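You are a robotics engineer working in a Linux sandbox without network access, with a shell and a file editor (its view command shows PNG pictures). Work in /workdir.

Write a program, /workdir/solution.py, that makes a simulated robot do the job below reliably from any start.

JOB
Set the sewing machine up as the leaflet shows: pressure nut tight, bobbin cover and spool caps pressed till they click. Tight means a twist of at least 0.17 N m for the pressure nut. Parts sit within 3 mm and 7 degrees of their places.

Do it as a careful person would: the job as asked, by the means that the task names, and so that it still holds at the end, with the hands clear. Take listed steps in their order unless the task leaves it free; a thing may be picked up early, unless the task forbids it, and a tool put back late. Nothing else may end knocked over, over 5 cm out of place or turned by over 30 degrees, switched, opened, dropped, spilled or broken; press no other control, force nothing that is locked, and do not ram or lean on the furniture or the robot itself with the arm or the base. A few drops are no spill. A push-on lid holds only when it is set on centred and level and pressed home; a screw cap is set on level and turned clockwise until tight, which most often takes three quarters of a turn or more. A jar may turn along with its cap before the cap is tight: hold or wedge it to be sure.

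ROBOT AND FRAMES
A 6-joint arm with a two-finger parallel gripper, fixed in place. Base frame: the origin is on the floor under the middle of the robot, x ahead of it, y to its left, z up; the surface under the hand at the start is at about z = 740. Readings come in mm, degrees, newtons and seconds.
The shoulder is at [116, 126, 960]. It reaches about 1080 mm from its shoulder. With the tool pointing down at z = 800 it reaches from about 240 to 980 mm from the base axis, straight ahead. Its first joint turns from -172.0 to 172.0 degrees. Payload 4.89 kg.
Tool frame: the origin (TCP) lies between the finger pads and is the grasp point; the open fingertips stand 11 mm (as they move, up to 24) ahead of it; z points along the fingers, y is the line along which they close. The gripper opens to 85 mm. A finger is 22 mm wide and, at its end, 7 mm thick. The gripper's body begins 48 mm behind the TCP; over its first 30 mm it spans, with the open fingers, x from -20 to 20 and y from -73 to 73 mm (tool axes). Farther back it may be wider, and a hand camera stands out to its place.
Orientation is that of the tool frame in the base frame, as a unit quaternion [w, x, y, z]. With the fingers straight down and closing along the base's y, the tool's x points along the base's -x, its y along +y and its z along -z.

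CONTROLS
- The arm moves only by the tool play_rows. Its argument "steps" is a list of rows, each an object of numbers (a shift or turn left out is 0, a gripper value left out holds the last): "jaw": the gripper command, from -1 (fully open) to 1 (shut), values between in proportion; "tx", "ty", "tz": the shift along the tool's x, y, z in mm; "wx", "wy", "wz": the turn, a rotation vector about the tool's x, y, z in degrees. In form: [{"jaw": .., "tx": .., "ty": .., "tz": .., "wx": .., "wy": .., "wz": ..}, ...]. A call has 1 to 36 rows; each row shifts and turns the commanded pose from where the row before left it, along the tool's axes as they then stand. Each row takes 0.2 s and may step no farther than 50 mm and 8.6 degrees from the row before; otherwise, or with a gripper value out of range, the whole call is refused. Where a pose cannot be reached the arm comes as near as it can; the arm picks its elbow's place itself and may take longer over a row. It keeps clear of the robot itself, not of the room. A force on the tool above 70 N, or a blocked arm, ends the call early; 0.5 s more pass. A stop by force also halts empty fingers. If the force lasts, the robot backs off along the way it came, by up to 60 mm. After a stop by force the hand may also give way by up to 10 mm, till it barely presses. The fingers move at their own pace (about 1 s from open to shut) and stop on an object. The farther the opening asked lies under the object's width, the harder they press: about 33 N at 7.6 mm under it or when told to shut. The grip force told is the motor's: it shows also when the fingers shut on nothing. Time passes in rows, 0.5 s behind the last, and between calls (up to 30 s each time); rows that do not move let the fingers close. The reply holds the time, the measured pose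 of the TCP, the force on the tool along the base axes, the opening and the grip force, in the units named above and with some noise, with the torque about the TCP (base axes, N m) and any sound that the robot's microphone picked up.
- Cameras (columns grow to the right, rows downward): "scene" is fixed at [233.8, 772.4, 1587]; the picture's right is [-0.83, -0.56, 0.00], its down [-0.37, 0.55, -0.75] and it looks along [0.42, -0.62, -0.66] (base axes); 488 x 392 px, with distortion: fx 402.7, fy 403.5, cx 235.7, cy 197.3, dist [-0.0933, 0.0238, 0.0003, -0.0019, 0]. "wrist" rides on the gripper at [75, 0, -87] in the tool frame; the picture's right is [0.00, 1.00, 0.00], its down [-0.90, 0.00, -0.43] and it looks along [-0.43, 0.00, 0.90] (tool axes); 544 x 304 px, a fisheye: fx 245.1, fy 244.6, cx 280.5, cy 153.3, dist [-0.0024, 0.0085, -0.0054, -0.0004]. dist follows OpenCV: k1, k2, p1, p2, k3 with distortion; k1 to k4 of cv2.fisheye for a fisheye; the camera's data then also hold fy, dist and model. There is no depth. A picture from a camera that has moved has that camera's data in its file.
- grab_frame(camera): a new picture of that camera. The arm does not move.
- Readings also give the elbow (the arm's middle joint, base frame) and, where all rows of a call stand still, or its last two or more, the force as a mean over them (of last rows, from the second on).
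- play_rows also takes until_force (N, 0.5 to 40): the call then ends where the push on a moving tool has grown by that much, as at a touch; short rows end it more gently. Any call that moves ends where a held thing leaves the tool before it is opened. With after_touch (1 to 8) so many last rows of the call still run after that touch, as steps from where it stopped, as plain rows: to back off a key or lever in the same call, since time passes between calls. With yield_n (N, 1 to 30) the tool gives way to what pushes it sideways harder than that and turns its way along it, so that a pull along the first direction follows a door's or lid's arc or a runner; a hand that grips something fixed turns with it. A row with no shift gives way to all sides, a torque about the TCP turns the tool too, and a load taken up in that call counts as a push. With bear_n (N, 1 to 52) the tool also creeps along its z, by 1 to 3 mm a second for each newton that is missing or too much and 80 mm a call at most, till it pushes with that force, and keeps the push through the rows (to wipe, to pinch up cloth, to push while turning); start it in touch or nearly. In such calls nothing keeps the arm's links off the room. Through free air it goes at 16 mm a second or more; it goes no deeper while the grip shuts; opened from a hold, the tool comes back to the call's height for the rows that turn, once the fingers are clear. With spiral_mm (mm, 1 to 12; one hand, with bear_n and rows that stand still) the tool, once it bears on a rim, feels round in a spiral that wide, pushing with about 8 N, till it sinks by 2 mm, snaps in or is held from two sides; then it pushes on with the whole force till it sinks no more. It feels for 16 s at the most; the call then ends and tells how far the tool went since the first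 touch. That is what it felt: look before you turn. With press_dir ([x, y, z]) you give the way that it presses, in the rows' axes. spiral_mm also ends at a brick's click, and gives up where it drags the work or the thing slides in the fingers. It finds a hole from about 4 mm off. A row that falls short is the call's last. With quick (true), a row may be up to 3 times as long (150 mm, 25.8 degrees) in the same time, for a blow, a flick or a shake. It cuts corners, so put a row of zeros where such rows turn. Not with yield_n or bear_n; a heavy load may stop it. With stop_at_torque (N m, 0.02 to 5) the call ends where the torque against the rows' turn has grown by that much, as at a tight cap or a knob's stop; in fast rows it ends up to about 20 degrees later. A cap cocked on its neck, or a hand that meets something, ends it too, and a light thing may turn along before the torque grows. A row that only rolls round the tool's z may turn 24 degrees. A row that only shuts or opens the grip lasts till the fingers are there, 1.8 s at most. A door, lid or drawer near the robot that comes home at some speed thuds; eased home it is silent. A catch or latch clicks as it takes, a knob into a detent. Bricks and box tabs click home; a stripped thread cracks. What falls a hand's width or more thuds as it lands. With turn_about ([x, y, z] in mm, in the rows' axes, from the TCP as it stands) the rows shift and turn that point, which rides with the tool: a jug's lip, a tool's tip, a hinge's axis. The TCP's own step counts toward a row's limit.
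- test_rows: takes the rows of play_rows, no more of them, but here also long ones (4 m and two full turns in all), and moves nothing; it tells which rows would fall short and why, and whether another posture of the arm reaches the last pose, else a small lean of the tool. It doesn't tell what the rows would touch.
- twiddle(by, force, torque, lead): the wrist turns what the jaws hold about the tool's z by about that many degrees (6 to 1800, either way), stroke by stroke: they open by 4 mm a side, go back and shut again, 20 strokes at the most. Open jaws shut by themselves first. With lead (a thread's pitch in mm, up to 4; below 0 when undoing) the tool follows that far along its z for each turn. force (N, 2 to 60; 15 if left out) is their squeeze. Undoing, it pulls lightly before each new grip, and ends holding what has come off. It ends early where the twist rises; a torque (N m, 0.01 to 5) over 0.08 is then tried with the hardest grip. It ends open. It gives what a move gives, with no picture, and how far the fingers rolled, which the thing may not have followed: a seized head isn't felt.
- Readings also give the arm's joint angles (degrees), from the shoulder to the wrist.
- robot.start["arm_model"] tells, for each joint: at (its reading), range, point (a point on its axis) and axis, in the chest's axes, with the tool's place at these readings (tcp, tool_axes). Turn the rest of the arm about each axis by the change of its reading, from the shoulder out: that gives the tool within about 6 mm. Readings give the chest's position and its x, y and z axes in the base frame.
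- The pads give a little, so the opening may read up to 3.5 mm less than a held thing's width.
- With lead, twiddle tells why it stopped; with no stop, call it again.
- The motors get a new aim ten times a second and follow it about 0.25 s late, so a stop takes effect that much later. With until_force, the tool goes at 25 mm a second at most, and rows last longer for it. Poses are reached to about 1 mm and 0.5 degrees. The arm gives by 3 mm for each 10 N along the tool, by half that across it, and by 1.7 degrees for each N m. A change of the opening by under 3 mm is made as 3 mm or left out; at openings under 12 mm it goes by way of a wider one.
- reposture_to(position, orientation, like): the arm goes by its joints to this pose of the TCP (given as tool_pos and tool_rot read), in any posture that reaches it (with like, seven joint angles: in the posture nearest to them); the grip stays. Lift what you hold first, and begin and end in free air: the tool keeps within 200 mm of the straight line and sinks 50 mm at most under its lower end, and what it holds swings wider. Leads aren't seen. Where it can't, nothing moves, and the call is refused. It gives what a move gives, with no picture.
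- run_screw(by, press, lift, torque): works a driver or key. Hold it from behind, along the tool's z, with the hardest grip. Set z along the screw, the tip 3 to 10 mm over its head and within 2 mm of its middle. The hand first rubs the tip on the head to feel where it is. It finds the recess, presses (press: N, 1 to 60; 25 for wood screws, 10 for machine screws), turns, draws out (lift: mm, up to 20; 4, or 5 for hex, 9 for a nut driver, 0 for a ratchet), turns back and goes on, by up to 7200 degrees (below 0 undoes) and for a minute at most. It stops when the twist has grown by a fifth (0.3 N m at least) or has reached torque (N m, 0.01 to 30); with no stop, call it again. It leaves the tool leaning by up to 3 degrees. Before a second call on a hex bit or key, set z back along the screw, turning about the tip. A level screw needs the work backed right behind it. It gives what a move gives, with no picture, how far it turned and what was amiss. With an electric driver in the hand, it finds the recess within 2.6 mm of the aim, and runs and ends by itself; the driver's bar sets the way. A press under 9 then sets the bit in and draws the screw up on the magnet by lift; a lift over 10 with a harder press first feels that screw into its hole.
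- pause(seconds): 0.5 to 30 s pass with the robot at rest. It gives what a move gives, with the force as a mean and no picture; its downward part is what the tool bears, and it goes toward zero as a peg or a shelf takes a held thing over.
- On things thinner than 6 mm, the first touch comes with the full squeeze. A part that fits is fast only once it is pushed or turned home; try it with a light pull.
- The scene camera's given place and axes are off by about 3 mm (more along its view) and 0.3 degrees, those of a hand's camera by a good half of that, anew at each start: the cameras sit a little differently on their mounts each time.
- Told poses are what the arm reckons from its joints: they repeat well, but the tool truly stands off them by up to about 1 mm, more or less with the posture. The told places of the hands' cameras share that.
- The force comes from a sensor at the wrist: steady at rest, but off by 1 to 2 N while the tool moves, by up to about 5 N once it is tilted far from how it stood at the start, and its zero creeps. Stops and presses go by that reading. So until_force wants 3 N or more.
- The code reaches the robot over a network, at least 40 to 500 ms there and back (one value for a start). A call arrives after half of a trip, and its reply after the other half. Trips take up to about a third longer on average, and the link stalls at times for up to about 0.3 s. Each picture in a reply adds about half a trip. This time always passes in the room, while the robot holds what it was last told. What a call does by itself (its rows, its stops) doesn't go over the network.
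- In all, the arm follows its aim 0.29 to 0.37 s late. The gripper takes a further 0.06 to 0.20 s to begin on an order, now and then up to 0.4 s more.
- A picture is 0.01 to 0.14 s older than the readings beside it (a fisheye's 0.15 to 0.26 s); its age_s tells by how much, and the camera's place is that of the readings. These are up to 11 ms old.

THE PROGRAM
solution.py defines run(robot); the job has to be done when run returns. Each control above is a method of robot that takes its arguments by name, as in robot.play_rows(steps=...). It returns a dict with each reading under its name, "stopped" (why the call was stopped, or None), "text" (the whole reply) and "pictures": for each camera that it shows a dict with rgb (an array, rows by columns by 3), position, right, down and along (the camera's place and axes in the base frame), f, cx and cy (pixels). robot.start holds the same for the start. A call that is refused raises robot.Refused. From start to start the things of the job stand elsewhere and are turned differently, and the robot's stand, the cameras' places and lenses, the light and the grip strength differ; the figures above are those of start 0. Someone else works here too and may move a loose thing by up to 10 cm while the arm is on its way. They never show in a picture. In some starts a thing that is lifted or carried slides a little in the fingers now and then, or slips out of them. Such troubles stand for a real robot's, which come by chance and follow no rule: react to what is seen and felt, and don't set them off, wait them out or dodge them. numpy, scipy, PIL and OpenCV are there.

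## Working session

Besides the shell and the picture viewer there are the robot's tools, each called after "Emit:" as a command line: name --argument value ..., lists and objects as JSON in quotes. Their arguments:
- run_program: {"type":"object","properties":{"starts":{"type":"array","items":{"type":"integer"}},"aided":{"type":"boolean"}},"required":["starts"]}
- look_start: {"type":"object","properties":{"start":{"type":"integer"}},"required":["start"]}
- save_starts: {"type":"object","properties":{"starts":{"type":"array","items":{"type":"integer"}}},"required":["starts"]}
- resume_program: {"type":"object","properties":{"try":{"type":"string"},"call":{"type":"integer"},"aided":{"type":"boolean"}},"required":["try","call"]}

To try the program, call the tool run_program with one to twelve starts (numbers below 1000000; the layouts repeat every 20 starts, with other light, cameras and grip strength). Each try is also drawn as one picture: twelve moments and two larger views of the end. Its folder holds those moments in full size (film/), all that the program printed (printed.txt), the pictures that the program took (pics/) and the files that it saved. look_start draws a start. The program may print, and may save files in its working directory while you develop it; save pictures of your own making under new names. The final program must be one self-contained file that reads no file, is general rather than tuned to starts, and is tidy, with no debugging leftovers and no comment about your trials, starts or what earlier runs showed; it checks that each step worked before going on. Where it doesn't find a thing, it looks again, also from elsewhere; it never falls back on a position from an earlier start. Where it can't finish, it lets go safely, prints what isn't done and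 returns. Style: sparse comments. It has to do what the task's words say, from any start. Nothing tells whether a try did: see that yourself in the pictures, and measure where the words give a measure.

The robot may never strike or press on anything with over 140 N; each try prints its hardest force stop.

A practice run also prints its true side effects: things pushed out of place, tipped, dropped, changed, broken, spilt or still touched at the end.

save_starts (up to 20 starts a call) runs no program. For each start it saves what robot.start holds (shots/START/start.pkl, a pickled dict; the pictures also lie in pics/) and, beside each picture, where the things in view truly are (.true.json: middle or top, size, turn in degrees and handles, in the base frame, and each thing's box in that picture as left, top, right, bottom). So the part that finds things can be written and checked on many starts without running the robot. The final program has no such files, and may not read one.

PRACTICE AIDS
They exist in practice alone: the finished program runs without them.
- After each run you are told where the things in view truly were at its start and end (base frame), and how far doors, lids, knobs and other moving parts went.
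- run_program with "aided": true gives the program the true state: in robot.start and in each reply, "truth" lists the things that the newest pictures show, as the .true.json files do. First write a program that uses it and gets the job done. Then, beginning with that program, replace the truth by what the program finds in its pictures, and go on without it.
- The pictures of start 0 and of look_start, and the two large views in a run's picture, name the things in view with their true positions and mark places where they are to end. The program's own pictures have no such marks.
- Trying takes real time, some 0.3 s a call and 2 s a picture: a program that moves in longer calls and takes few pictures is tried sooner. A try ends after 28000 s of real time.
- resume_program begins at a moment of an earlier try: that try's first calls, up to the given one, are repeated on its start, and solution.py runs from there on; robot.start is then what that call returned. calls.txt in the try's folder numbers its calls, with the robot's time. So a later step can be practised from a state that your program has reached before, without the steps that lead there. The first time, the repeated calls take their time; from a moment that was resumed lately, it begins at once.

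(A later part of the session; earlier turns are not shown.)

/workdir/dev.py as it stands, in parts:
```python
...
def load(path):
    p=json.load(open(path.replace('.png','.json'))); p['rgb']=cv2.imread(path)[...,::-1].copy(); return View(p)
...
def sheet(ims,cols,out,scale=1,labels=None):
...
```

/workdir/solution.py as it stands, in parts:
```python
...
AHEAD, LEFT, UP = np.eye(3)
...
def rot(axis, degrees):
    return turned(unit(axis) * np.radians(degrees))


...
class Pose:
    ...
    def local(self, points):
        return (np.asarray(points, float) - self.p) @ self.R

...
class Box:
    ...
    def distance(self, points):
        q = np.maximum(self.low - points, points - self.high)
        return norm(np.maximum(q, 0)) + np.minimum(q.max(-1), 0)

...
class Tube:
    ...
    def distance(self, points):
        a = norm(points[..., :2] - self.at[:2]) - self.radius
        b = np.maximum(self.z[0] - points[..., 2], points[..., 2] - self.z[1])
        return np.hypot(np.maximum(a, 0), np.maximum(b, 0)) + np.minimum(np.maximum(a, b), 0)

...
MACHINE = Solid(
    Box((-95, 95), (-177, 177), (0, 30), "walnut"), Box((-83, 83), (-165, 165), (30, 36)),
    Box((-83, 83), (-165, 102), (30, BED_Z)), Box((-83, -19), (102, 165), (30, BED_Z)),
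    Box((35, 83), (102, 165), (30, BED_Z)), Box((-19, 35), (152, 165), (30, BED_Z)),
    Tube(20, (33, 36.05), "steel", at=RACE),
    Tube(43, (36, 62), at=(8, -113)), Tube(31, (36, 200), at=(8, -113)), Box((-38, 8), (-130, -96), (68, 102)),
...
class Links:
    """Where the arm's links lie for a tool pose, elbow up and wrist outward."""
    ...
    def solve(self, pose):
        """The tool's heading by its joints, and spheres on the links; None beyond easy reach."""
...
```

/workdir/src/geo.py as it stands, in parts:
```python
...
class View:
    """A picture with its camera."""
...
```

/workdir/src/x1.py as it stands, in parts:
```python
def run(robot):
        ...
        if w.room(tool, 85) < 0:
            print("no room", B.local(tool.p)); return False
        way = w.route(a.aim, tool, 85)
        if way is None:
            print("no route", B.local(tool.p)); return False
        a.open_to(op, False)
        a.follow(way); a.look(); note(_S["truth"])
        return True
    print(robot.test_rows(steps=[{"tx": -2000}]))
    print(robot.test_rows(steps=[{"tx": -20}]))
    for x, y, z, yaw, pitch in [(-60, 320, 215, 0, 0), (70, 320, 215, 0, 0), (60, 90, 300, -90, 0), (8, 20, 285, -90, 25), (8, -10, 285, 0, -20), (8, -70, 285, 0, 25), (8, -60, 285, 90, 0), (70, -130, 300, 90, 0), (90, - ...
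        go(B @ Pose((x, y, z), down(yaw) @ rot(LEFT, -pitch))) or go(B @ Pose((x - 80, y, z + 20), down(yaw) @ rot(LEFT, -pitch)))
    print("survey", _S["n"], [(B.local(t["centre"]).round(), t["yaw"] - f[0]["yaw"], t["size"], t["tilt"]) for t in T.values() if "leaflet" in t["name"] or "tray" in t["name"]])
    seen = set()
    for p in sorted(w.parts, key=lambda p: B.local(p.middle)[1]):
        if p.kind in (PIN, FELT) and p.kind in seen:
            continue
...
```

```bash
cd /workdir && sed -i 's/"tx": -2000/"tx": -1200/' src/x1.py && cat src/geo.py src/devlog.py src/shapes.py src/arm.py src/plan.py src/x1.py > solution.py
```

```text
(no output)
```

Emit:
run_program --starts '[22,25,26]' --aided true

```text
start 22: the program ran to its end; ended at 128 s after 72 calls; force stops 0; side effects: none; picture: runs/009_start22/film.png
truly, at the start (base frame, mm): bobbin case middle [528.0, 438.0, 755.0], turned 66.0 degrees; full bobbin middle [540.0, 375.0, 756.0], turned -144.0 degrees; empty bobbin middle [712.0, 320.0, 756.0], turned 139.0 degrees; presser spring middle [720.0, 529.0, 760.0], turned -85.0 degrees; spool felt middle [598.0, -135.0, 761.0], turned -90.0 degrees; teal spool middle [801.0, -160.0, 771.0], turned -136.0 degrees; spool felt middle [598.0, -205.0, 761.0], turned -90.0 degrees; pink spool middle [809.0, -294.0, 771.0], turned 32.0 degrees; bobbin cover middle [687.0, 425.0, 763.0], turned 137.0 degrees; pressure nut middle [598.0, 503.0, 757.0], turned -100.0 degrees; spool cap middle [601.0, -257.0, 757.0], turned -8.0 degrees; spool cap middle [711.0, -150.0, 757.0], turned 167.0 degrees
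truly, at the end (base frame, mm): bobbin case middle [528.0, 438.0, 755.0], turned 66.0 degrees; full bobbin middle [540.0, 375.0, 756.0], turned -144.0 degrees; empty bobbin middle [712.0, 320.0, 756.0], turned 139.0 degrees; presser spring middle [720.0, 529.0, 760.0], turned -85.0 degrees; spool felt middle [598.0, -135.0, 761.0], turned -90.0 degrees; teal spool middle [801.0, -160.0, 771.0], turned -136.0 degrees; spool felt middle [598.0, -205.0, 761.0], turned -90.0 degrees; pink spool middle [809.0, -294.0, 771.0], turned 32.0 degrees; bobbin cover middle [687.0, 425.0, 763.0], turned 137.0 degrees; pressure nut middle [598.0, 503.0, 757.0], turned -100.0 degrees; spool cap middle [601.0, -257.0, 757.0], turned -8.0 degrees; sewing machine leaflet middle [980.0, 396.0, 873.0], turned -102.0 degrees; sewing machine board middle [683.0, 110.0, 753.0], turned -90.0 degrees
0.2, 0.3] w 84.9 0.0  
   pic 16 cpu 1
PART 16 spool cap | 601.0 -257.0 757.0
   .33 t62 [601.4, -256.7, 809.3] F [-0.2, 0.2, 0.5] w 30.4 0.1  
   pic 17 cpu 1
PART 17 spool cap | 601.0 -257.0 757.0
   .35 t65 [598.6, -205.7, 830.4] F [0.0, -0.3, 0.0] w 85.1 0.0  
   pic 18 cpu 1
PART 18 spool felt | 598.0 -205.0 761.0
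   .37 t68 [598.4, -205.1, 813.1] F [0.0, -0.1, 0.3] w 44.4 0.0  
   pic 19 cpu 1
PART 19 spool felt | 598.0 -205.0 761.0
   .39 t72 [801.2, -159.9, 852.0] F [-0.3, -0.1, 0.6] w 85.1 0.0  
   pic 20 cpu 2
PART 20 teal spool | 801.0 -160.0 771.0
   .41 t76 [800.9, -159.9, 834.5] F [0.0, 0.3, 0.0] w 46.0 0.1  
   pic 21 cpu 2
PART 21 teal spool | 801.0 -160.0 771.0
   .43 t78 [711.7, -150.2, 827.6] F [0.4, -0.3, -0.1] w 85.1 0.1  
   pic 22 cpu 2
PART 22 spool cap | 711.0 -150.0 757.0
   .45 t80 [710.6, -150.2, 808.9] F [0.2, -0.1, -0.1] w 30.4 0.0  
   pic 23 cpu 2
PART 23 spool cap | 711.0 -150.0 757.0
   .47 t86 [710.5, 319.0, 826.2] F [0.2, -0.2, 0.0] w 84.9 0.0  
   pic 24 cpu 2
PART 24 empty bobbin | 712.0 320.0 756.0
   .49 t91 [712.7, 320.4, 808.4] F [-0.2, 0.1, -0.3] w 37.3 0.1  {'the forearm leant on something, up to 10 N': ''}
   pic 25 cpu 2
PART 25 empty bobbin | 712.0 320.0 756.0
   .51 t96 [539.8, 374.5, 826.1] F [0.8, 0.0, -0.1] w 85.1 0.0  {'the forearm leant on something, up to 7 N': ''}
   pic 26 cpu 2
PART 26 full bobbin | 540.0 375.0 756.0
   .53 t99 [541.0, 374.9, 807.0] F [0.0, 0.1, 0.4] w 36.3 0.0  
   pic 27 cpu 2
PART 27 full bobbin | 540.0 375.0 756.0
   .55 t104 [686.5, 425.3, 833.5] F [0.2, 0.2, 0.5] w 85.1 0.1  
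   pic 28 cpu 2
PART 28 bobbin cover | 687.0 425.0 763.0
   .57 t107 [687.4, 424.6, 815.4] F [0.0, 0.5, 0.1] w 41.6 0.1  
   pic 29 cpu 2
PART 29 bobbin cover | 687.0 425.0 763.0
   .59 t111 [528.0, 436.6, 825.5] F [0.2, -0.4, 0.3] w 84.9 0.0  
   pic 30 cpu 2
PART 30 bobbin case | 528.0 438.0 755.0
   .61 t115 [528.5, 437.9, 806.7] F [0.1, 0.5, 0.4] w 48.1 0.0  
   pic 31 cpu 2
PART 31 bobbin case | 528.0 438.0 755.0
   .63 t118 [597.8, 502.8, 826.2] F [-0.8, 0.1, 0.0] w 84.9 0.0  
   pic 32 cpu 2
PART 32 pressure nut | 598.0 503.0 757.0
   .65 t121 [598.3, 503.4, 808.8] F [-0.4, 0.2, 0.1] w 40.7 0.2  
   pic 33 cpu 2
PART 33 pressure nut | 598.0 503.0 757.0
   .67 t125 [720.7, 528.4, 830.3] F [-0.4, 0.3, -0.2] w 84.9 0.0  
   pic 34 cpu 2
PART 34 presser spring | 720.0 529.0 760.0
   .69 t128 [720.4, 529.0, 811.9] F [-0.3, 0.0, 0.1] w 28.3 0.1  
   pic 35 cpu 2
PART 35 presser spring | 720.0 529.0 760.0

start 25: the program ran to its end; ended at 169 s after 72 calls; force stops 0; side effects: none; picture: runs/009_start25/film.png
truly, at the start (base frame, mm): bobbin case middle [485.0, -188.0, 753.0], turned -104.0 degrees; full bobbin middle [692.0, -363.0, 756.0], turned -59.0 degrees; empty bobbin middle [644.0, -334.0, 756.0], turned 174.0 degrees; spool pin middle [211.0, -741.0, 786.0], turned -135.0 degrees; spool felt middle [221.0, -554.0, 761.0], turned -135.0 degrees; teal spool middle [315.0, -752.0, 771.0], turned -111.0 degrees; spool pin middle [154.0, -684.0, 786.0], turned -135.0 degrees; spool felt middle [172.0, -603.0, 761.0], turned -135.0 degrees; pink spool middle [159.0, -795.0, 755.0], turned -40.0 degrees; bobbin cover middle [723.0, -312.0, 756.0], turned 164.0 degrees; pressure nut middle [827.0, -235.0, 757.0], turned 112.0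 degrees; spool cap middle [274.0, -688.0, 757.0], turned 163.0 degrees; spool cap middle [540.0, -561.0, 757.0], turned 18.0 degrees; sewing machine middle [454.0, -442.0, 872.0], turned -135.0 degrees
truly, at the end (base frame, mm): bobbin case middle [485.0, -188.0, 753.0], turned -104.0 degrees; full bobbin middle [692.0, -363.0, 756.0], turned -59.0 degrees; empty bobbin middle [644.0, -334.0, 756.0], turned 174.0 degrees; presser spring middle [694.0, -92.0, 760.0], turned -29.0 degrees; spool felt middle [221.0, -554.0, 761.0], turned -135.0 degrees; teal spool middle [315.0, -752.0, 771.0], turned -111.0 degrees; spool felt middle [172.0, -603.0, 761.0], turned -135.0 degrees; pink spool middle [159.0, -795.0, 755.0], turned -40.0 degrees; bobbin cover middle [723.0, -312.0, 756.0], turned 164.0 degrees; pressure nut middle [827.0, -235.0, 757.0], turned 112.0 degrees; spool cap middle [274.0, -688.0, 757.0], turned 163.0 degrees; spool cap middle [540.0, -561.0, 757.0], turned 18.0 degrees; sewing machine leaflet middle [897.0, -444.0, 873.0], turned -136.0 degrees; sewing machine board middle [455.0, -440.0, 753.0], turned -135.0 degrees
 786.0
   .31 t75 [315.7, -752.3, 852.8] F [-0.5, 0.1, 0.0] w 85.1 0.1  
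   pic 16 cpu 1
PART 16 teal spool | 315.0 -752.0 771.0
   .33 t79 [315.7, -752.5, 834.3] F [0.1, -0.2, -0.4] w 45.1 0.0  
   pic 17 cpu 1
PART 17 teal spool | 315.0 -752.0 771.0
   .35 t84 [172.0, -603.7, 830.6] F [0.1, 0.2, -0.1] w 85.1 0.1  
   pic 18 cpu 2
PART 18 spool felt | 172.0 -603.0 761.0
   .37 t88 [173.2, -603.3, 812.8] F [-0.4, 0.1, 0.2] w 44.5 0.1  
   pic 19 cpu 2
PART 19 spool felt | 172.0 -603.0 761.0
   .39 t94 [274.9, -688.5, 827.2] F [0.1, -0.1, 0.0] w 85.1 0.1  
   pic 20 cpu 2
PART 20 spool cap | 274.0 -688.0 757.0
   .41 t98 [274.5, -688.5, 808.4] F [0.4, 0.1, 0.1] w 30.1 0.1  
   pic 21 cpu 2
PART 21 spool cap | 274.0 -688.0 757.0
   .43 t105 [540.6, -561.0, 827.0] F [-0.3, -0.1, -0.4] w 84.8 0.0  
   pic 22 cpu 2
PART 22 spool cap | 540.0 -561.0 757.0
   .45 t109 [540.5, -560.8, 808.5] F [-0.4, -0.6, -0.3] w 30.4 0.0  
   pic 23 cpu 2
PART 23 spool cap | 540.0 -561.0 757.0
   .47 t117 [486.4, -188.4, 823.0] F [-0.1, -0.3, -0.1] w 85.1 0.1  
   pic 24 cpu 2
PART 24 bobbin case | 485.0 -188.0 753.0
   .49 t121 [485.7, -187.8, 805.1] F [-0.8, -0.7, 0.5] w 48.3 0.0  
   pic 25 cpu 2
PART 25 bobbin case | 485.0 -188.0 753.0
   .51 t126 [644.6, -334.8, 825.6] F [-0.3, -0.3, -0.4] w 85.1 0.1  
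   pic 26 cpu 2
PART 26 empty bobbin | 644.0 -334.0 756.0
   .53 t132 [645.0, -334.2, 808.4] F [-0.2, -0.3, -0.3] w 36.8 0.1  
   pic 27 cpu 2
PART 27 empty bobbin | 644.0 -334.0 756.0
   .55 t136 [692.6, -362.4, 826.1] F [-0.8, -0.4, -0.8] w 84.8 0.0  
   pic 28 cpu 2
PART 28 full bobbin | 692.0 -363.0 756.0
   .57 t141 [697.0, -350.4, 806.1] F [-0.9, -1.1, -0.6] w 37.1 0.1  
   pic 29 cpu 2
PART 29 full bobbin | 692.0 -363.0 756.0
   .59 t145 [723.9, -313.4, 826.0] F [0.2, -0.5, -0.3] w 85.1 0.1  
   pic 30 cpu 2
PART 30 bobbin cover | 723.0 -312.0 756.0
   .61 t150 [723.4, -311.9, 807.6] F [-0.2, -0.2, 0.0] w 41.9 0.1  
   pic 31 cpu 3
PART 31 bobbin cover | 723.0 -312.0 756.0
   .63 t154 [827.3, -235.2, 828.0] F [-0.8, -0.5, -0.3] w 85.1 0.0  
   pic 32 cpu 3
PART 32 pressure nut | 827.0 -235.0 757.0
   .65 t158 [827.9, -235.4, 808.7] F [-0.1, -0.1, -0.2] w 41.3 0.1  
   pic 33 cpu 3
PART 33 pressure nut | 827.0 -235.0 757.0
   .67 t164 [693.7, -93.2, 829.9] F [-0.4, -0.3, -0.2] w 85.1 0.1  
   pic 34 cpu 3
PART 34 presser spring | 694.0 -92.0 760.0
   .69 t168 [694.6, -92.3, 811.8] F [-0.6, 0.1, 0.1] w 28.5 0.0  
   pic 35 cpu 3
PART 35 presser spring | 694.0 -92.0 760.0

start 26: the program ran to its end; ended at 129 s after 72 calls; force stops 0; side effects: none; picture: runs/009_start26/film.png
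truly, at the start (base frame, mm): bobbin case middle [631.0, -249.0, 757.0], turned -56.0 degrees; full bobbin middle [469.0, -200.0, 750.0], turned 56.0 degrees; empty bobbin middle [364.0, -306.0, 751.0], turned 101.0 degrees; presser spring middle [668.0, -309.0, 760.0], turned 147.0 degrees; spool pin middle [176.0, -776.0, 786.0], turned -135.0 degrees; spool felt middle [186.0, -589.0, 761.0], turned -135.0 degrees; teal spool middle [158.0, -535.0, 771.0], turned -4.0 degrees; spool pin middle [119.0, -720.0, 786.0], turned -135.0 degrees; spool felt middle [137.0, -638.0, 761.0], turned -135.0 degrees; pink spool middle [330.0, -771.0, 771.0], turned 74.0 degrees; bobbin cover middle [566.0, -150.0, 756.0], turned -73.0 degrees; pressure nut middle [721.0, -344.0, 757.0], turned 2.0 degrees; spool cap middle [248.0, -689.0, 757.0], turned 5.0 degrees; spool cap middle [43.0, -696.0, 757.0], turned 132.0 degrees; sewing machine middle [418.0, -477.0, 872.0], turned -135.0 degrees
truly, at the end (base frame, mm): bobbin case middle [631.0, -249.0, 757.0], turned -56.0 degrees; full bobbin middle [469.0, -200.0, 750.0], turned 56.0 degrees; presser spring middle [668.0, -309.0, 760.0], turned 147.0 degrees; spool felt middle [186.0, -589.0, 761.0], turned -135.0 degrees; spool felt middle [137.0, -638.0, 761.0], turned -135.0 degrees; pink spool middle [330.0, -771.0, 771.0], turned 74.0 degrees; bobbin cover middle [566.0, -150.0, 756.0], turned -73.0 degrees; pressure nut middle [721.0, -344.0, 757.0], turned 2.0 degrees; spool cap middle [43.0, -696.0, 757.0], turned 132.0 degrees; sewing machine board middle [419.0, -476.0, 753.0], turned -135.0 degrees; sewing machine middle [418.0, -477.0, 872.0], turned -135.0 degrees
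 16 spool felt | 137.0 -638.0 761.0
   .33 t61 [137.5, -638.6, 812.4] F [0.1, 0.0, 0.1] w 44.1 0.0  
   pic 17 cpu 1
PART 17 spool felt | 137.0 -638.0 761.0
   .35 t65 [331.5, -770.2, 853.4] F [0.0, -0.1, -0.1] w 85.3 0.1  
   pic 18 cpu 1
PART 18 pink spool | 330.0 -771.0 771.0
   .37 t69 [329.6, -770.9, 834.8] F [0.5, 0.3, -0.1] w 45.2 0.1  
   pic 19 cpu 1
PART 19 pink spool | 330.0 -771.0 771.0
no route [  29.55129855 -272.22182541   77.        ]
no route [  29.55129855 -272.22182541   77.        ]
   .39 t73 [248.5, -689.4, 826.1] F [0.0, -0.1, 0.0] w 85.3 0.0  
   pic 20 cpu 3
PART 20 spool cap | 248.0 -689.0 757.0
   .41 t76 [248.3, -689.8, 808.6] F [0.0, 0.0, -0.7] w 29.9 0.1  
   pic 21 cpu 3
PART 21 spool cap | 248.0 -689.0 757.0
   .43 t81 [158.1, -535.1, 852.7] F [0.2, 0.1, 0.2] w 85.3 0.1  
   pic 22 cpu 4
PART 22 teal spool | 158.0 -535.0 771.0
   .45 t84 [158.6, -536.1, 834.3] F [0.1, -0.2, -0.1] w 45.2 0.1  
   pic 23 cpu 4
PART 23 teal spool | 158.0 -535.0 771.0
   .47 t88 [363.7, -305.2, 820.1] F [0.3, -0.2, -0.3] w 85.3 0.1  
   pic 24 cpu 4
PART 24 empty bobbin | 364.0 -306.0 751.0
   .49 t92 [364.4, -306.4, 803.2] F [0.1, -0.3, -0.2] w 36.8 0.0  
   pic 25 cpu 4
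PART 25 empty bobbin | 364.0 -306.0 751.0
   .51 t96 [469.0, -200.2, 819.9] F [0.2, -0.1, 0.2] w 84.7 0.1  
   pic 26 cpu 4
PART 26 full bobbin | 469.0 -200.0 750.0
   .53 t100 [469.2, -200.6, 801.9] F [-0.1, -0.3, -0.1] w 36.8 0.0  
   pic 27 cpu 4
PART 27 full bobbin | 469.0 -200.0 750.0
   .55 t104 [668.3, -308.7, 830.7] F [0.3, -0.4, -0.1] w 84.7 0.1  
   pic 28 cpu 4
PART 28 presser spring | 668.0 -309.0 760.0
   .57 t107 [668.1, -310.2, 811.6] F [0.1, 0.1, 0.1] w 28.1 0.1  
   pic 29 cpu 4
PART 29 presser spring | 668.0 -309.0 760.0
   .59 t111 [720.9, -344.2, 826.8] F [-0.2, 0.1, -0.3] w 85.3 0.0  
   pic 30 cpu 4
PART 30 pressure nut | 721.0 -344.0 757.0
   .61 t114 [721.8, -344.4, 809.5] F [0.3, -0.1, -0.1] w 40.9 0.0  
   pic 31 cpu 4
PART 31 pressure nut | 721.0 -344.0 757.0
   .63 t118 [630.7, -249.7, 826.7] F [0.2, 0.2, 0.0] w 85.3 0.1  
   pic 32 cpu 4
PART 32 bobbin case | 631.0 -249.0 757.0
   .65 t122 [631.2, -249.4, 809.1] F [-0.1, 0.1, -0.2] w 48.4 0.1  
   pic 33 cpu 4
PART 33 bobbin case | 631.0 -249.0 757.0
   .67 t125 [566.9, -150.4, 825.8] F [-0.4, -0.5, -0.4] w 85.3 0.0  
   pic 34 cpu 4
PART 34 bobbin cover | 566.0 -150.0 756.0
   .69 t128 [566.3, -150.4, 808.9] F [0.0, -0.2, -0.2] w 42.0 0.0  
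   pic 35 cpu 4
PART 35 bobbin cover | 566.0 -150.0 756.0
```

```bash
ls /workdir/runs
```

```text
002_start1
003_start0
004_start0
005_start11
006_start11
007_start11
008_start22
008_start25
008_start26
009_start22
009_start25
009_start26
```

```bash
cd /workdir && head -c 2500 runs/009_start22/printed.txt; grep -h "survey\|no r" runs/009_*/printed.txt; grep -n "leant" runs/009*/printed.txt; ls runs/009_start22/film; cat >> dev.py <<'EOF'
def lp(f):
    r,p=pickle.load(open(f,'rb'))
    if p['rgb'].ndim<3: p['rgb']=cv2.imdecode(p['rgb'],1)
    v=View(p); v.r=r; v.pic=p; v.tp=np.array(r['tool_pos']); v.tR=Rotation.from_quat(np.roll(r['tool_rot'],-1)).as_matrix(); return v
EOF
python3 -c "
from dev import *
for n in (24,25,26):
    v=lp('runs/009_start22/s%03d.pkl'%n); print({k:v.r[k] for k in ('tool_pos','tool_rot','joint angles','elbow','chest position')}); print(v.r['text'][:600])
s=pickle.load(open('runs/009_start22/start.pkl','rb')); print(s['arm_model'])
for t in v.r['truth']: print(t['name'],t['centre'],t['size'],t['yaw'])
"
```

```text
   .0 t0 [468.6, -287.2, 1201.1] F [0.0, 0.0, 0.0] w 85.1 0.1  
{'stopped': None, 'text': 'would fall short: row 1 (row 1: joint 3 at its end (1 is at the shoulder); short by 891.0 mm and 0.0 degrees; no clear posture reaches the last pose from here)', 'would fall short': 'row 1 (row 1: joint 3 at its end (1 is at the shoulder); short by 891.0 mm and 0.0 degrees; no clear posture reaches the last pose from here)', 'truth': [{'name': 'bobbin case', 'centre': [528.0, 438.0, 755.0], 'size': [32.0, 32.0, 14.0], 'yaw': 66.0, 'tilt': 45, 'foot_top_z': [735.0, 775.0]}, {'name': 'full bobbin', 'centre': [540.0, 375.0, 756.0], 'size': [21.0, 21.0, 12.0], 'yaw': -144.0, 'tilt': 0, 'foot_top_z': [750.0, 761.0]}, {'name': 'empty bobbin', 'centre':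 [712.0, 320.0, 756.0], 'size': [21.0, 21.0, 12.0], 'yaw': 139.0, 'tilt': 0, 'foot_top_z': [750.0, 761.0]}, {'name': 'presser spring', 'centre': [720.0, 529.0, 760.0], 'size': [12.0, 12.0, 20.0], 'yaw': -85.0, 'tilt': 0, 'foot_top_z': [750.0, 770.0]}, {'name': 'spool felt', 'centre': [598.0, -135.0, 761.0], 'size': [28.0, 28.0, 4.0], 'yaw': -90.0, 'tilt': 0, 'foot_top_z': [759.0, 763.0]}, {'name': 'teal spool', 'centre': [801.0, -160.0, 771.0], 'size': [30.0, 30.0, 43.0], 'yaw': -136.0, 'tilt': 0, 'foot_top_z': [750.0, 793.0]}, {'name': 'spool felt', 'centre': [598.0, -205.0, 761.0], 'size': [28.0, 28.0, 4.0], 'yaw': -90.0, 'tilt': 0, 'foot_top_z': [759.0, 763.0]}, {'name': 'pink spool', 'centre': [809.0, -294.0, 771.0], 'size': [30.0, 30.0, 43.0], 'yaw': 32.0, 'tilt': 0, 'foot_top_z': [750.0, 793.0]}, {'name': 'bobbin cover', 'centre': [687.0, 425.0, 763.0], 'size': [48.0, 52.0, 13.0], 'yaw': 137.0, 'tilt': 11, 'foot_top_z': [750.0, 777.0]}, {'name': 'pressure nut', 'centre': [598.0, 503.0, 757.0], 'size': [25.0, 25.0, 14.0], 'yaw': -100.0, 'tilt': 0, 'foot_top_z': [750.0, 764.0]}, {'name': 'spool cap', 'centre': [601.0, -257.0, 757.0], 'size': [27.0, 27.0, 15.0], 'yaw': -8.0, 'tilt': 0, 'foot_top_z': [750.0, 765.0]}, {'name': 'spool cap', 'centre': [711.0, -150.0, 757.0], 'size': [27.0, 27.0, 15.0], 'yaw': 167.0, 'tilt': 0, 'foot_top_z': [750.0, 765.0]}], 'pictures': {}}
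{'stopped': None, 'text': 'every row is in reach', 'every row is in reach': '', 'truth': [{'name': 'bobbin case', 'centre': [528.0, 438.0, 755.0], 'size': [32.0, 32.0, 14.0], 'yaw': 66.0, 'tilt': 45, 'foot_top_z': [735.0, 775.0]}, {'name': 'full bobbin', 'centre': [540.0, 375.0, 756.0], 'size': [21.0, 21.0, 12.0], 'yaw': -144.0, 'tilt': 0, 'foot_top_z': [75survey 11 [(array([297., 286., 123.]), -12.0, [420.0, 193.0, 265.0], 0), (array([ 125., -555.,    1.]), 90.0, [170.0, 100.0, 22.0], 0)]
survey 11 [(array([315., 310., 123.]), -1.0, [420.0, 193.0, 265.0], 0), (array([ 125., -554.,    1.]), 90.0, [170.0, 100.0, 22.0], 0)]
survey 11 [(array([331., 281., 123.]), -18.0, [420.0, 193.0, 265.0], 0), (array([ 125., -556.,    1.]), 90.0, [170.0, 100.0, 22.0], 0)]
no route [  29.55129855 -272.22182541   77.        ]
no route [  29.55129855 -272.22182541   77.        ]
runs/009_start22/printed.txt:66:   .49 t91 [712.7, 320.4, 808.4] F [-0.2, 0.1, -0.3] w 37.3 0.1  {'the forearm leant on something, up to 10 N': ''}
runs/009_start22/printed.txt:69:   .51 t96 [539.8, 374.5, 826.1] F [0.8, 0.0, -0.1] w 85.1 0.0  {'the forearm leant on something, up to 7 N': ''}
00_0s.png
01_12s.png
02_19s.png
03_33s.png
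04_46s.png
05_60s.png
06_65s.png
07_78s.png
08_96s.png
09_111s.png
10_118s.png
11_128s.png
{'tool_pos': [710.5, 319.0, 826.2], 'tool_rot': [-0.003, -0.002, 1.0, 0.002], 'joint angles': [15.4, 41.5, 0.0, 80.8, 122.0, 89.7, 15.1], 'elbow': [329.9, 81.0, 1278.0], 'chest position': [-0.0, -0.2, 960.0]}
time: 86.5
tool_pos: [710.5, 319.0, 826.2]
tool_rot: [-0.003, -0.002, 1.0, 0.002]
contact_force: [0.2, -0.2, 0.0]
mean force: [0.38, 0.06, -0.3]
moment: [0.02, 0.04, 0.03]
grip_width: 84.9
grip_force: 0.0
joint angles: [15.4, 41.5, 0.0, 80.8, 122.0, 89.7, 15.1]
elbow: [329.9, 81.0, 1278.0]
joints allow a turn about the tool's z of: [160.0, -190.0]
chest position: [-0.0, -0.2, 960.0]
chest axes: [[1.0, 0.0, 0.0], [0.0, 1.0, 0.0], [0.0, 0.0, 1.0]]
{'tool_pos': [712.7, 320.4, 808.4], 'tool_rot': [0.0, -0.499, 0.866, -0.003], 'joint angles': [15.7, 43.1, 0.0, 81.1, 124.3, 90.4, -44.3], 'elbow': [338.1, 85.1, 1270.2], 'chest position': [-0.2, -0.2, 960.0]}
time: 91.0
tool_pos: [712.7, 320.4, 808.4]
tool_rot: [0.0, -0.499, 0.866, -0.003]
contact_force: [-0.2, 0.1, -0.3]
mean force: [0.14, 0.1, -0.31]
moment: [-0.02, -0.02, 0.03]
grip_width: 37.3
grip_force: 0.1
joint angles: [15.7, 43.1, 0.0, 81.1, 124.3, 90.4, -44.3]
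elbow: [338.1, 85.1, 1270.2]
joints allow a turn about the tool's z of: [220.0, -130.0]
the forearm leant on something, up to 10 N
chest position: [-0.2, -0.2, 960.0]
chest axes: [[1.0, 0.0, 0.0002], [0.0, 1.0, 0.0], [-0.0002, 0.0, 1.0]]
{'tool_pos': [539.8, 374.5, 826.1], 'tool_rot': [0.0, -0.003, 1.0, 0.003], 'joint angles': [25.1, 28.7, 0.0, 103.8, 132.6, 89.7, 24.9], 'elbow': [242.2, 93.0, 1332.9], 'chest position': [-0.0, -0.2, 960.0]}
time: 95.6
tool_pos: [539.8, 374.5, 826.1]
tool_rot: [0.0, -0.003, 1.0, 0.003]
contact_force: [0.8, 0.0, -0.1]
mean force: [0.24, 0.2, -0.1]
moment: [-0.02, 0.12, 0.01]
grip_width: 85.1
grip_force: 0.0
joint angles: [25.1, 28.7, 0.0, 103.8, 132.6, 89.7, 24.9]
elbow: [242.2, 93.0, 1332.9]
joints allow a turn about the tool's z of: [150.0, -200.0]
the forearm leant on something, up to 7 N
chest position: [-0.0, -0.2, 960.0]
chest axes: [[1.0, 0.0, 0.0], [0.0, 1.0, 0.0], [0.0, 0.0, 1.0]]
{'at': [-50.68, -0.88, 0.0, 82.37, 81.5, 89.99, -50.68], 'range': [[-170.0, 170.0], [-95.0, 112.0], [0.0, 0.0], [2.0, 164.0], [-66.0, 273.0], [-170.0, 170.0], [-175.0, 175.0]], 'point': [[60.0, 0.0, 0.0], [166.8, 87.4, 0.0], [166.8, 87.4, 0.0], [61.3, 9.5, 424.9], [307.0, -290.4, 482.9], [405.2, -210.0, 482.9], [468.6, -287.3, 382.9]], 'axis': [[0.0, 0.0, 1.0], [0.7736, 0.6337, 0.0], [0.0, 0.0, 0.0], [0.7736, 0.6337, 0.0], [-0.7736, -0.6337, 0.0], [-0.6337, 0.7736, -0.0001], [0.0002, 0.0, -1.0]], 'slides': [False, False, False, False, False, False, False], 'tcp': [468.6, -287.3, 240.9], 'tool_axes': [[-1.0, -0.0001, -0.0002], [-0.0001, 1.0, 0.0], [0.0002, 0.0, -1.0]]}
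bobbin case [528.0, 438.0, 755.0] [32.0, 32.0, 14.0] 66.0
full bobbin [540.0, 375.0, 756.0] [21.0, 21.0, 12.0] -144.0
empty bobbin [712.0, 320.0, 756.0] [21.0, 21.0, 12.0] 139.0
spool felt [598.0, -135.0, 761.0] [28.0, 28.0, 4.0] -90.0
teal spool [801.0, -160.0, 771.0] [30.0, 30.0, 43.0] -136.0
spool felt [598.0, -205.0, 761.0] [28.0, 28.0, 4.0] -90.0
pink spool [809.0, -294.0, 771.0] [30.0, 30.0, 43.0] 32.0
bobbin cover [687.0, 425.0, 763.0] [48.0, 52.0, 13.0] 137.0
pressure nut [598.0, 503.0, 757.0] [25.0, 25.0, 14.0] -100.0
spool cap [601.0, -257.0, 757.0] [27.0, 27.0, 15.0] -8.0
sewing machine board [683.0, 110.0, 753.0] [860.0, 300.0, 26.0] -90.0
sewing machine [683.0, 108.0, 872.0] [357.0, 190.0, 245.0] -90.0
sewing machine leaflet [980.0, 396.0, 873.0] [420.0, 193.0, 265.0] -102.0
```

View /workdir/runs/009_start22/film.png

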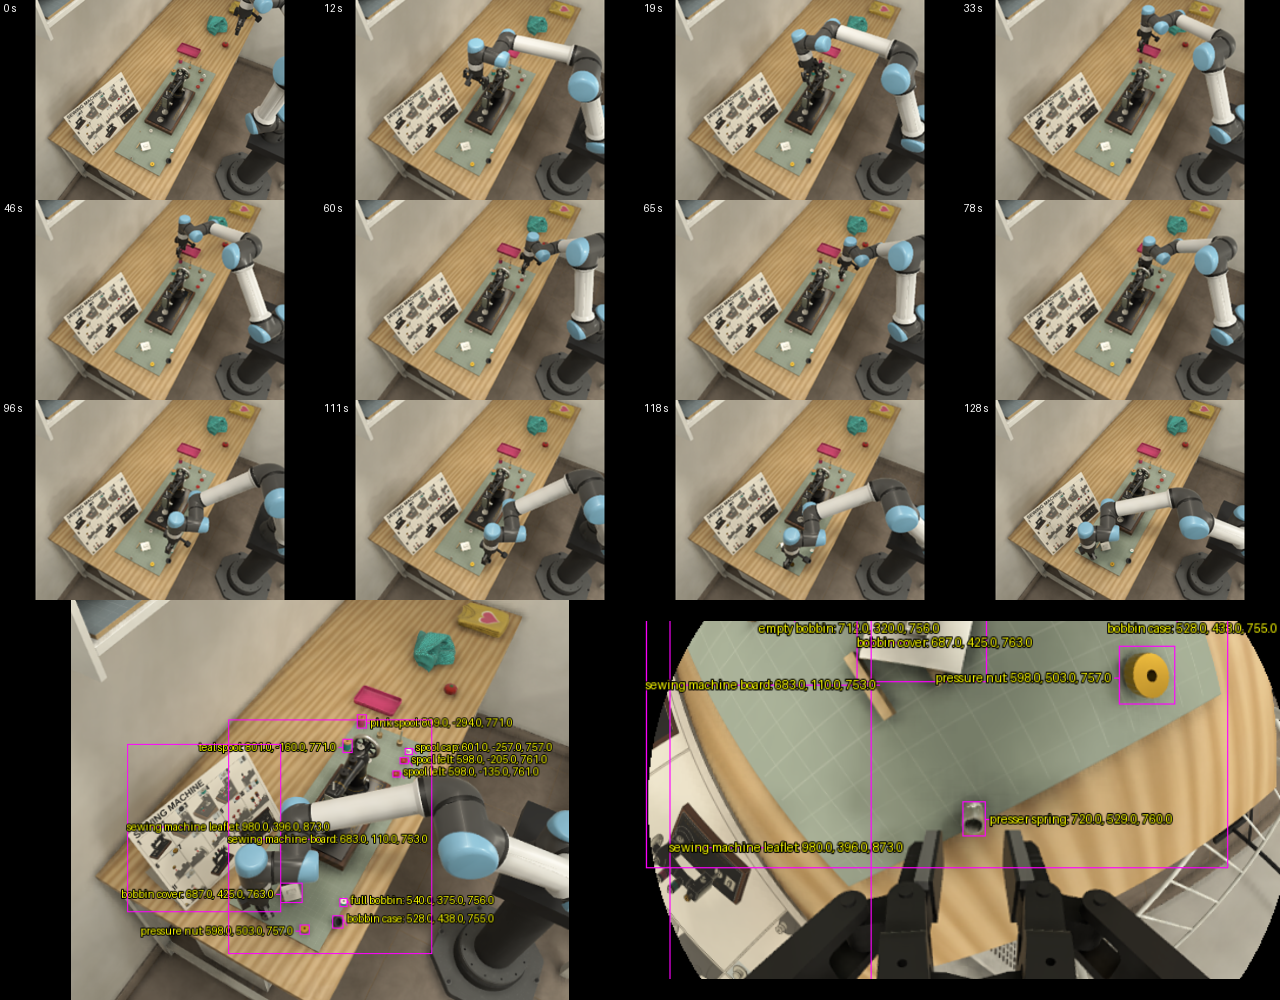

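```bash
cd /workdir && cat > t.py <<'EOF'
from dev import *
import solution as S
s=pickle.load(open('runs/009_start22/start.pkl','rb'))
L=S.Links(s)
B=S.Pose((683,110,750))
for n in (24,25):
    v=lp('runs/009_start22/s%03d.pkl'%n)
    tool=S.Pose(v.tp,v.tR)
    h,sp=L.solve(tool)
    d=S.MACHINE.distance(B.local(sp))
    print(np.c_[B.local(sp),d][10:26])
print(L.sideways,L.upper,L.fore,L.wrist,L.hand)
EOF
python3 t.py; grep -rn "leant" runs/00[3-7]*/printed.txt | cut -c1-250
```

```text
[[-140.27   29.86  388.51  206.23]
 [-118.97   35.72  374.54  180.78]
 [ -97.67   41.58  360.58  155.55]
 [ -76.38   47.44  346.61  130.67]
 [ -55.08   53.3   332.65  106.4 ]
 [ -33.78   59.15  318.68   83.26]
 [ -27.95   37.94  318.68   83.21]
 [ -33.59   58.45  318.68   83.17]
 [ -39.23   78.97  318.68   88.09]
 [ -44.87   99.48  318.68   97.32]
 [ -50.51  119.99  318.68  109.88]
 [ -56.15  140.5   318.68  124.79]
 [ -61.79  161.02  318.68  141.33]
 [ -67.43  181.53  318.68  156.02]
 [ -88.64  175.69  318.78  161.06]
 [ -67.76  181.44  318.68  156.07]]
[[-137.15   33.28  373.62  193.39]
 [-116.32   39.12  358.95  167.6 ]
 [ -95.5    44.96  344.28  141.94]
 [ -74.68   50.8   329.61  116.5 ]
 [ -53.85   56.64  314.93   91.43]
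 [ -33.03   62.47  300.26   67.17]
 [ -27.09   41.29  300.26   66.12]
 [ -32.84   61.77  300.26   67.02]
 [ -38.58   82.26  300.26   73.9 ]
 [ -44.32  102.74  300.26   85.46]
 [ -50.06  123.23  300.26  100.2 ]
 [ -55.8   143.71  300.26  116.06]
 [ -61.54  164.2   300.26  130.28]
 [ -67.28  184.68  300.26  146.21]
 [ -88.47  178.74  300.23  151.27]
 [ -67.61  184.59  300.26  146.27]]
[  0.   138.01 138.01   7.03   7.05 133.97 134.03] 424.95112881016416 392.0108407645782 99.96586000000002 242.01267999999996
```

```bash
cd /workdir && python3 -c "
from dev import *
ims=[cv2.imread(f)[...,::-1] for f in sorted(glob.glob('runs/009_start22/film/*.png'))]
print(ims[0].shape)
sheet([ims[i] for i in (1,2,8,11)],2,'v/a.png',1.6)"
```

```text
(400, 640, 3)
```

View /workdir/v/a.png

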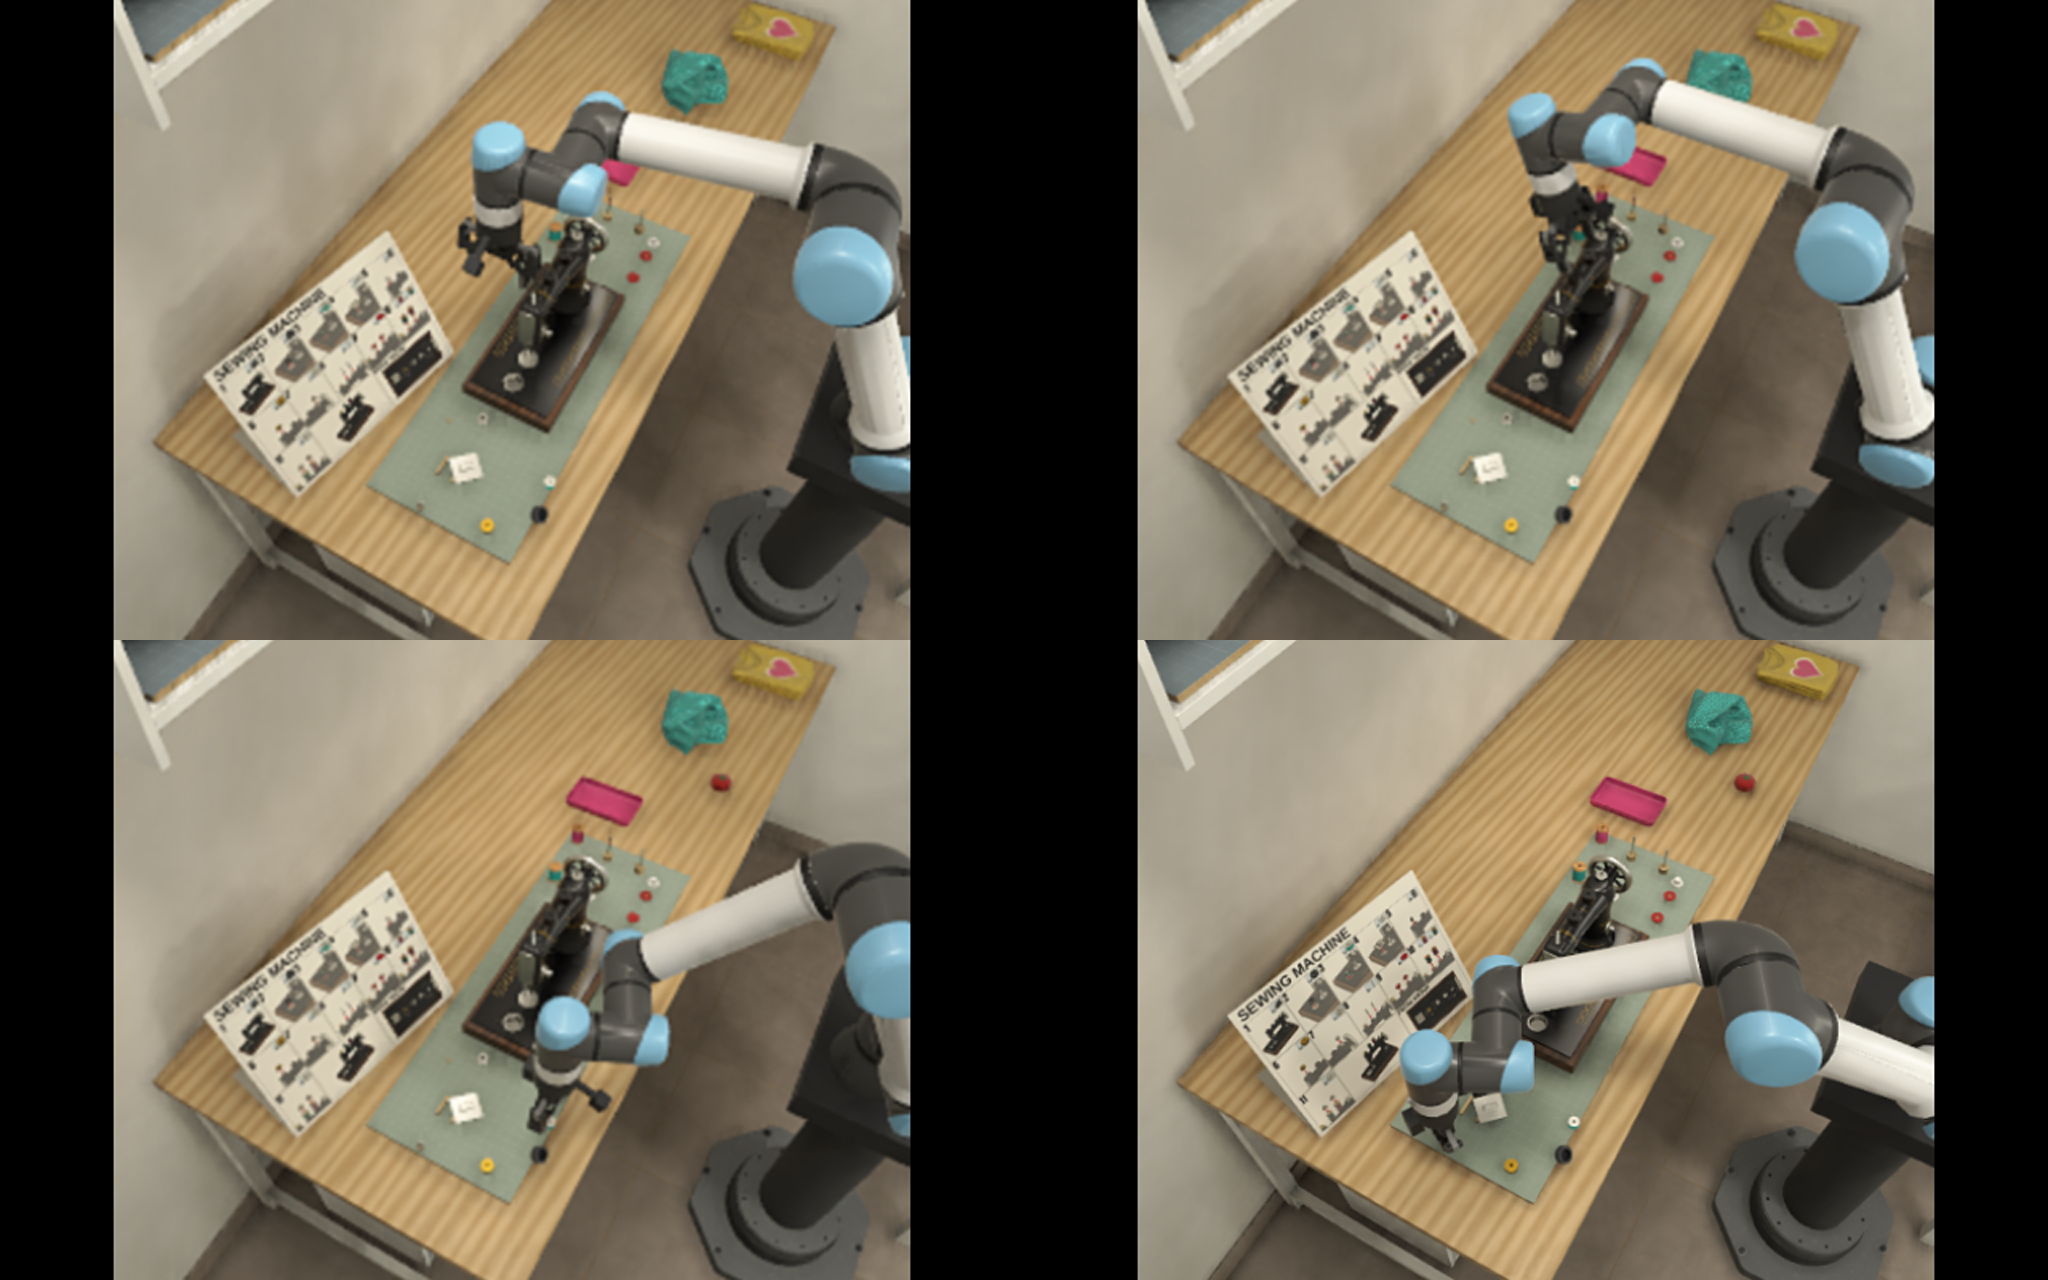

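```bash
cd /workdir && sed -n 50,56p runs/009_start22/calls.txt | cut -c1-400; cat > t.py <<'EOF'
from dev import *
import solution as S
for run,st in (('004_start0',0),('005_start11',11),('006_start11',11),('007_start11',11),('009_start22',None),('009_start25',None),('009_start26',None)):
    s=pickle.load(open(f'runs/{run}/start.pkl' if st is None else f'shots/{st}/start.pkl','rb'))
    L=S.Links(s)
    vs=[lp(f) for f in sorted(glob.glob(f'runs/{run}/s[0-9]*.pkl'))]
    b=[t for v in vs for t in v.r.get('truth') or [] if t['name']=='sewing machine']
    if not b: print(run,'no truth'); continue
    B=S.Pose([*b[0]['centre'][:2],750],rot(UP,b[0]['yaw']+90))@S.Pose((0,2,0))
    for n,v in enumerate(vs):
        r=L.solve(S.Pose(v.tp,v.tR))
        if r is None: continue
        sp=B.local(r[1]); d=S.MACHINE.distance(sp); k=d.argmin()
        lean=[l for l in v.r['text'].split('\n') if 'leant' in l]
        if d.min()<95 or lean: print(run,n+1,B.local(v.tp),'min',d.min().round(),k,sp[k],'w1',sp[15],lean,[t['centre'] for t in v.r.get('truth') or [] if t['name']=='sewing machine'])
EOF
python3 t.py
```

```text
50 86.7 s grab_frame
51 91.0 s play_rows
52 91.2 s grab_frame
53 95.6 s play_rows
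54 95.8 s grab_frame
55 98.9 s play_rows
56 99.1 s grab_frame
004_start0 39 [ -84.  -235.4   45.7] min 71.0 34 [ -84.4  -235.8   247.68] w1 [-239.05 -283.22  287.63] [] [[633.0, 58.0, 872.0]]
004_start0 40 [ -83.5 -235.4   45.8] min 70.0 34 [ -83.21 -235.69  247.79] w1 [-237.64 -283.35  287.98] [] [[633.0, 58.0, 872.0]]
004_start0 45 [  85.8 -268.6   75.5] min 89.0 24 [ -10.79 -205.51  320.71] w1 [ -50.69 -328.08  320.07] [] [[633.0, 58.0, 872.0]]
004_start0 46 [  85.7 -268.9   75.2] min 89.0 24 [ -11.04 -205.29  320.21] w1 [ -50.94 -327.87  319.6 ] [] [[633.0, 58.0, 872.0]]
007_start11 28 [  47.16 -284.35   75.5 ] min 87.0 24 [ -49.94 -208.67  317.02] w1 [-110.58 -322.36  317.12] [] [[454.0, -512.0, 872.0]]
007_start11 29 [  47.59 -284.21   75.5 ] min 87.0 24 [ -49.55 -208.58  317.02] w1 [-110.13 -322.29  317.12] [] [[454.0, -512.0, 872.0]]
009_start22 22 [  28.7 -260.2   77.6] min 91.0 34 [  28.5  -259.85  279.61] w1 [-115.13 -333.83  319.45] [] [[683.0, 108.0, 872.0]]
009_start22 23 [  27.6 -260.2   58.9] min 80.0 23 [ -63.06 -219.03  301.07] w1 [-115.86 -334.45  301.07] [] [[683.0, 108.0, 872.0]]
009_start22 24 [ 27.5 209.   76.2] min 83.0 17 [-33.59  58.45 318.68] w1 [-33.78  59.15 318.68] [] [[683.0, 108.0, 872.0]]
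009_start22 25 [ 29.7 210.4  58.4] min 66.0 16 [-27.09  41.29 300.26] w1 [-33.03  62.47 300.26] ['the forearm leant on something, up to 10 N'] [[683.0, 108.0, 872.0]]
009_start22 26 [-143.2  264.5   76.1] min 184.0 16 [-170.4    85.77  317.86] w1 [-179.75  105.68  317.86] ['the forearm leant on something, up to 7 N'] [[683.0, 108.0, 872.0]]
009_start25 21 [  47.38 -303.23   58.4 ] min 81.0 24 [ -49.7  -227.82  299.94] w1 [-111.6  -340.89  300.03] [] [[454.0, -442.0, 872.0]]
009_start25 22 [145.38 -24.91  77.  ] min 85.0 16 [  11.02 -143.17  319.18] w1 [  16.65 -121.9   319.18] [] [[454.0, -442.0, 872.0]]
009_start25 23 [145.17 -24.84  58.5 ] min 67.0 16 [  10.68 -142.93  300.6 ] w1 [  16.31 -121.66  300.6 ] [] [[454.0, -442.0, 872.0]]
009_start25 26 [ 58.97 208.58  75.6 ] min 81.0 16 [-31.42  52.44 317.56] w1 [-32.82  74.39 317.56] [] [[454.0, -442.0, 872.0]]
009_start25 27 [ 58.83 209.28  58.4 ] min 66.0 16 [-30.45  53.48 300.72] w1 [-31.89  75.43 300.72] [] [[454.0, -442.0, 872.0]]
009_start25 28 [112.43 223.    76.1 ] min 75.0 16 [ 25.22  66.61 318.31] w1 [ 23.45  88.53 318.31] [] [[454.0, -442.0, 872.0]]
009_start25 29 [107.06 234.6   56.1 ] min 72.0 16 [  2.81 124.46 279.96] w1 [ -1.12 146.11 279.96] [] [[454.0, -442.0, 872.0]]
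009_start25 30 [ 99.91 279.78  76.  ] min 93.0 16 [ 25.02 117.07 317.98] w1 [ 21.48 138.79 317.98] [] [[454.0, -442.0, 872.0]]
009_start25 31 [ 98.5  280.49  57.6 ] min 79.0 16 [ 23.89 117.29 299.62] w1 [ 20.34 139.   299.62] [] [[454.0, -442.0, 872.0]]
009_start26 19 [ 145.31 -272.33   84.8 ] min 94.0 24 [  45.61 -202.1   326.78] w1 [  -9.55 -318.62  326.78] [] [[418.0, -477.0, 872.0]]
009_start26 20 [  30.33 -272.04   76.1 ] min 86.0 24 [ -64.27 -191.83  317.02] w1 [-130.13 -302.64  317.21] [] [[418.0, -477.0, 872.0]]
009_start26 21 [  30.48 -272.47   58.6 ] min 70.0 24 [ -61.7  -194.15  301.08] w1 [-127.58 -304.96  300.99] [] [[418.0, -477.0, 872.0]]
```

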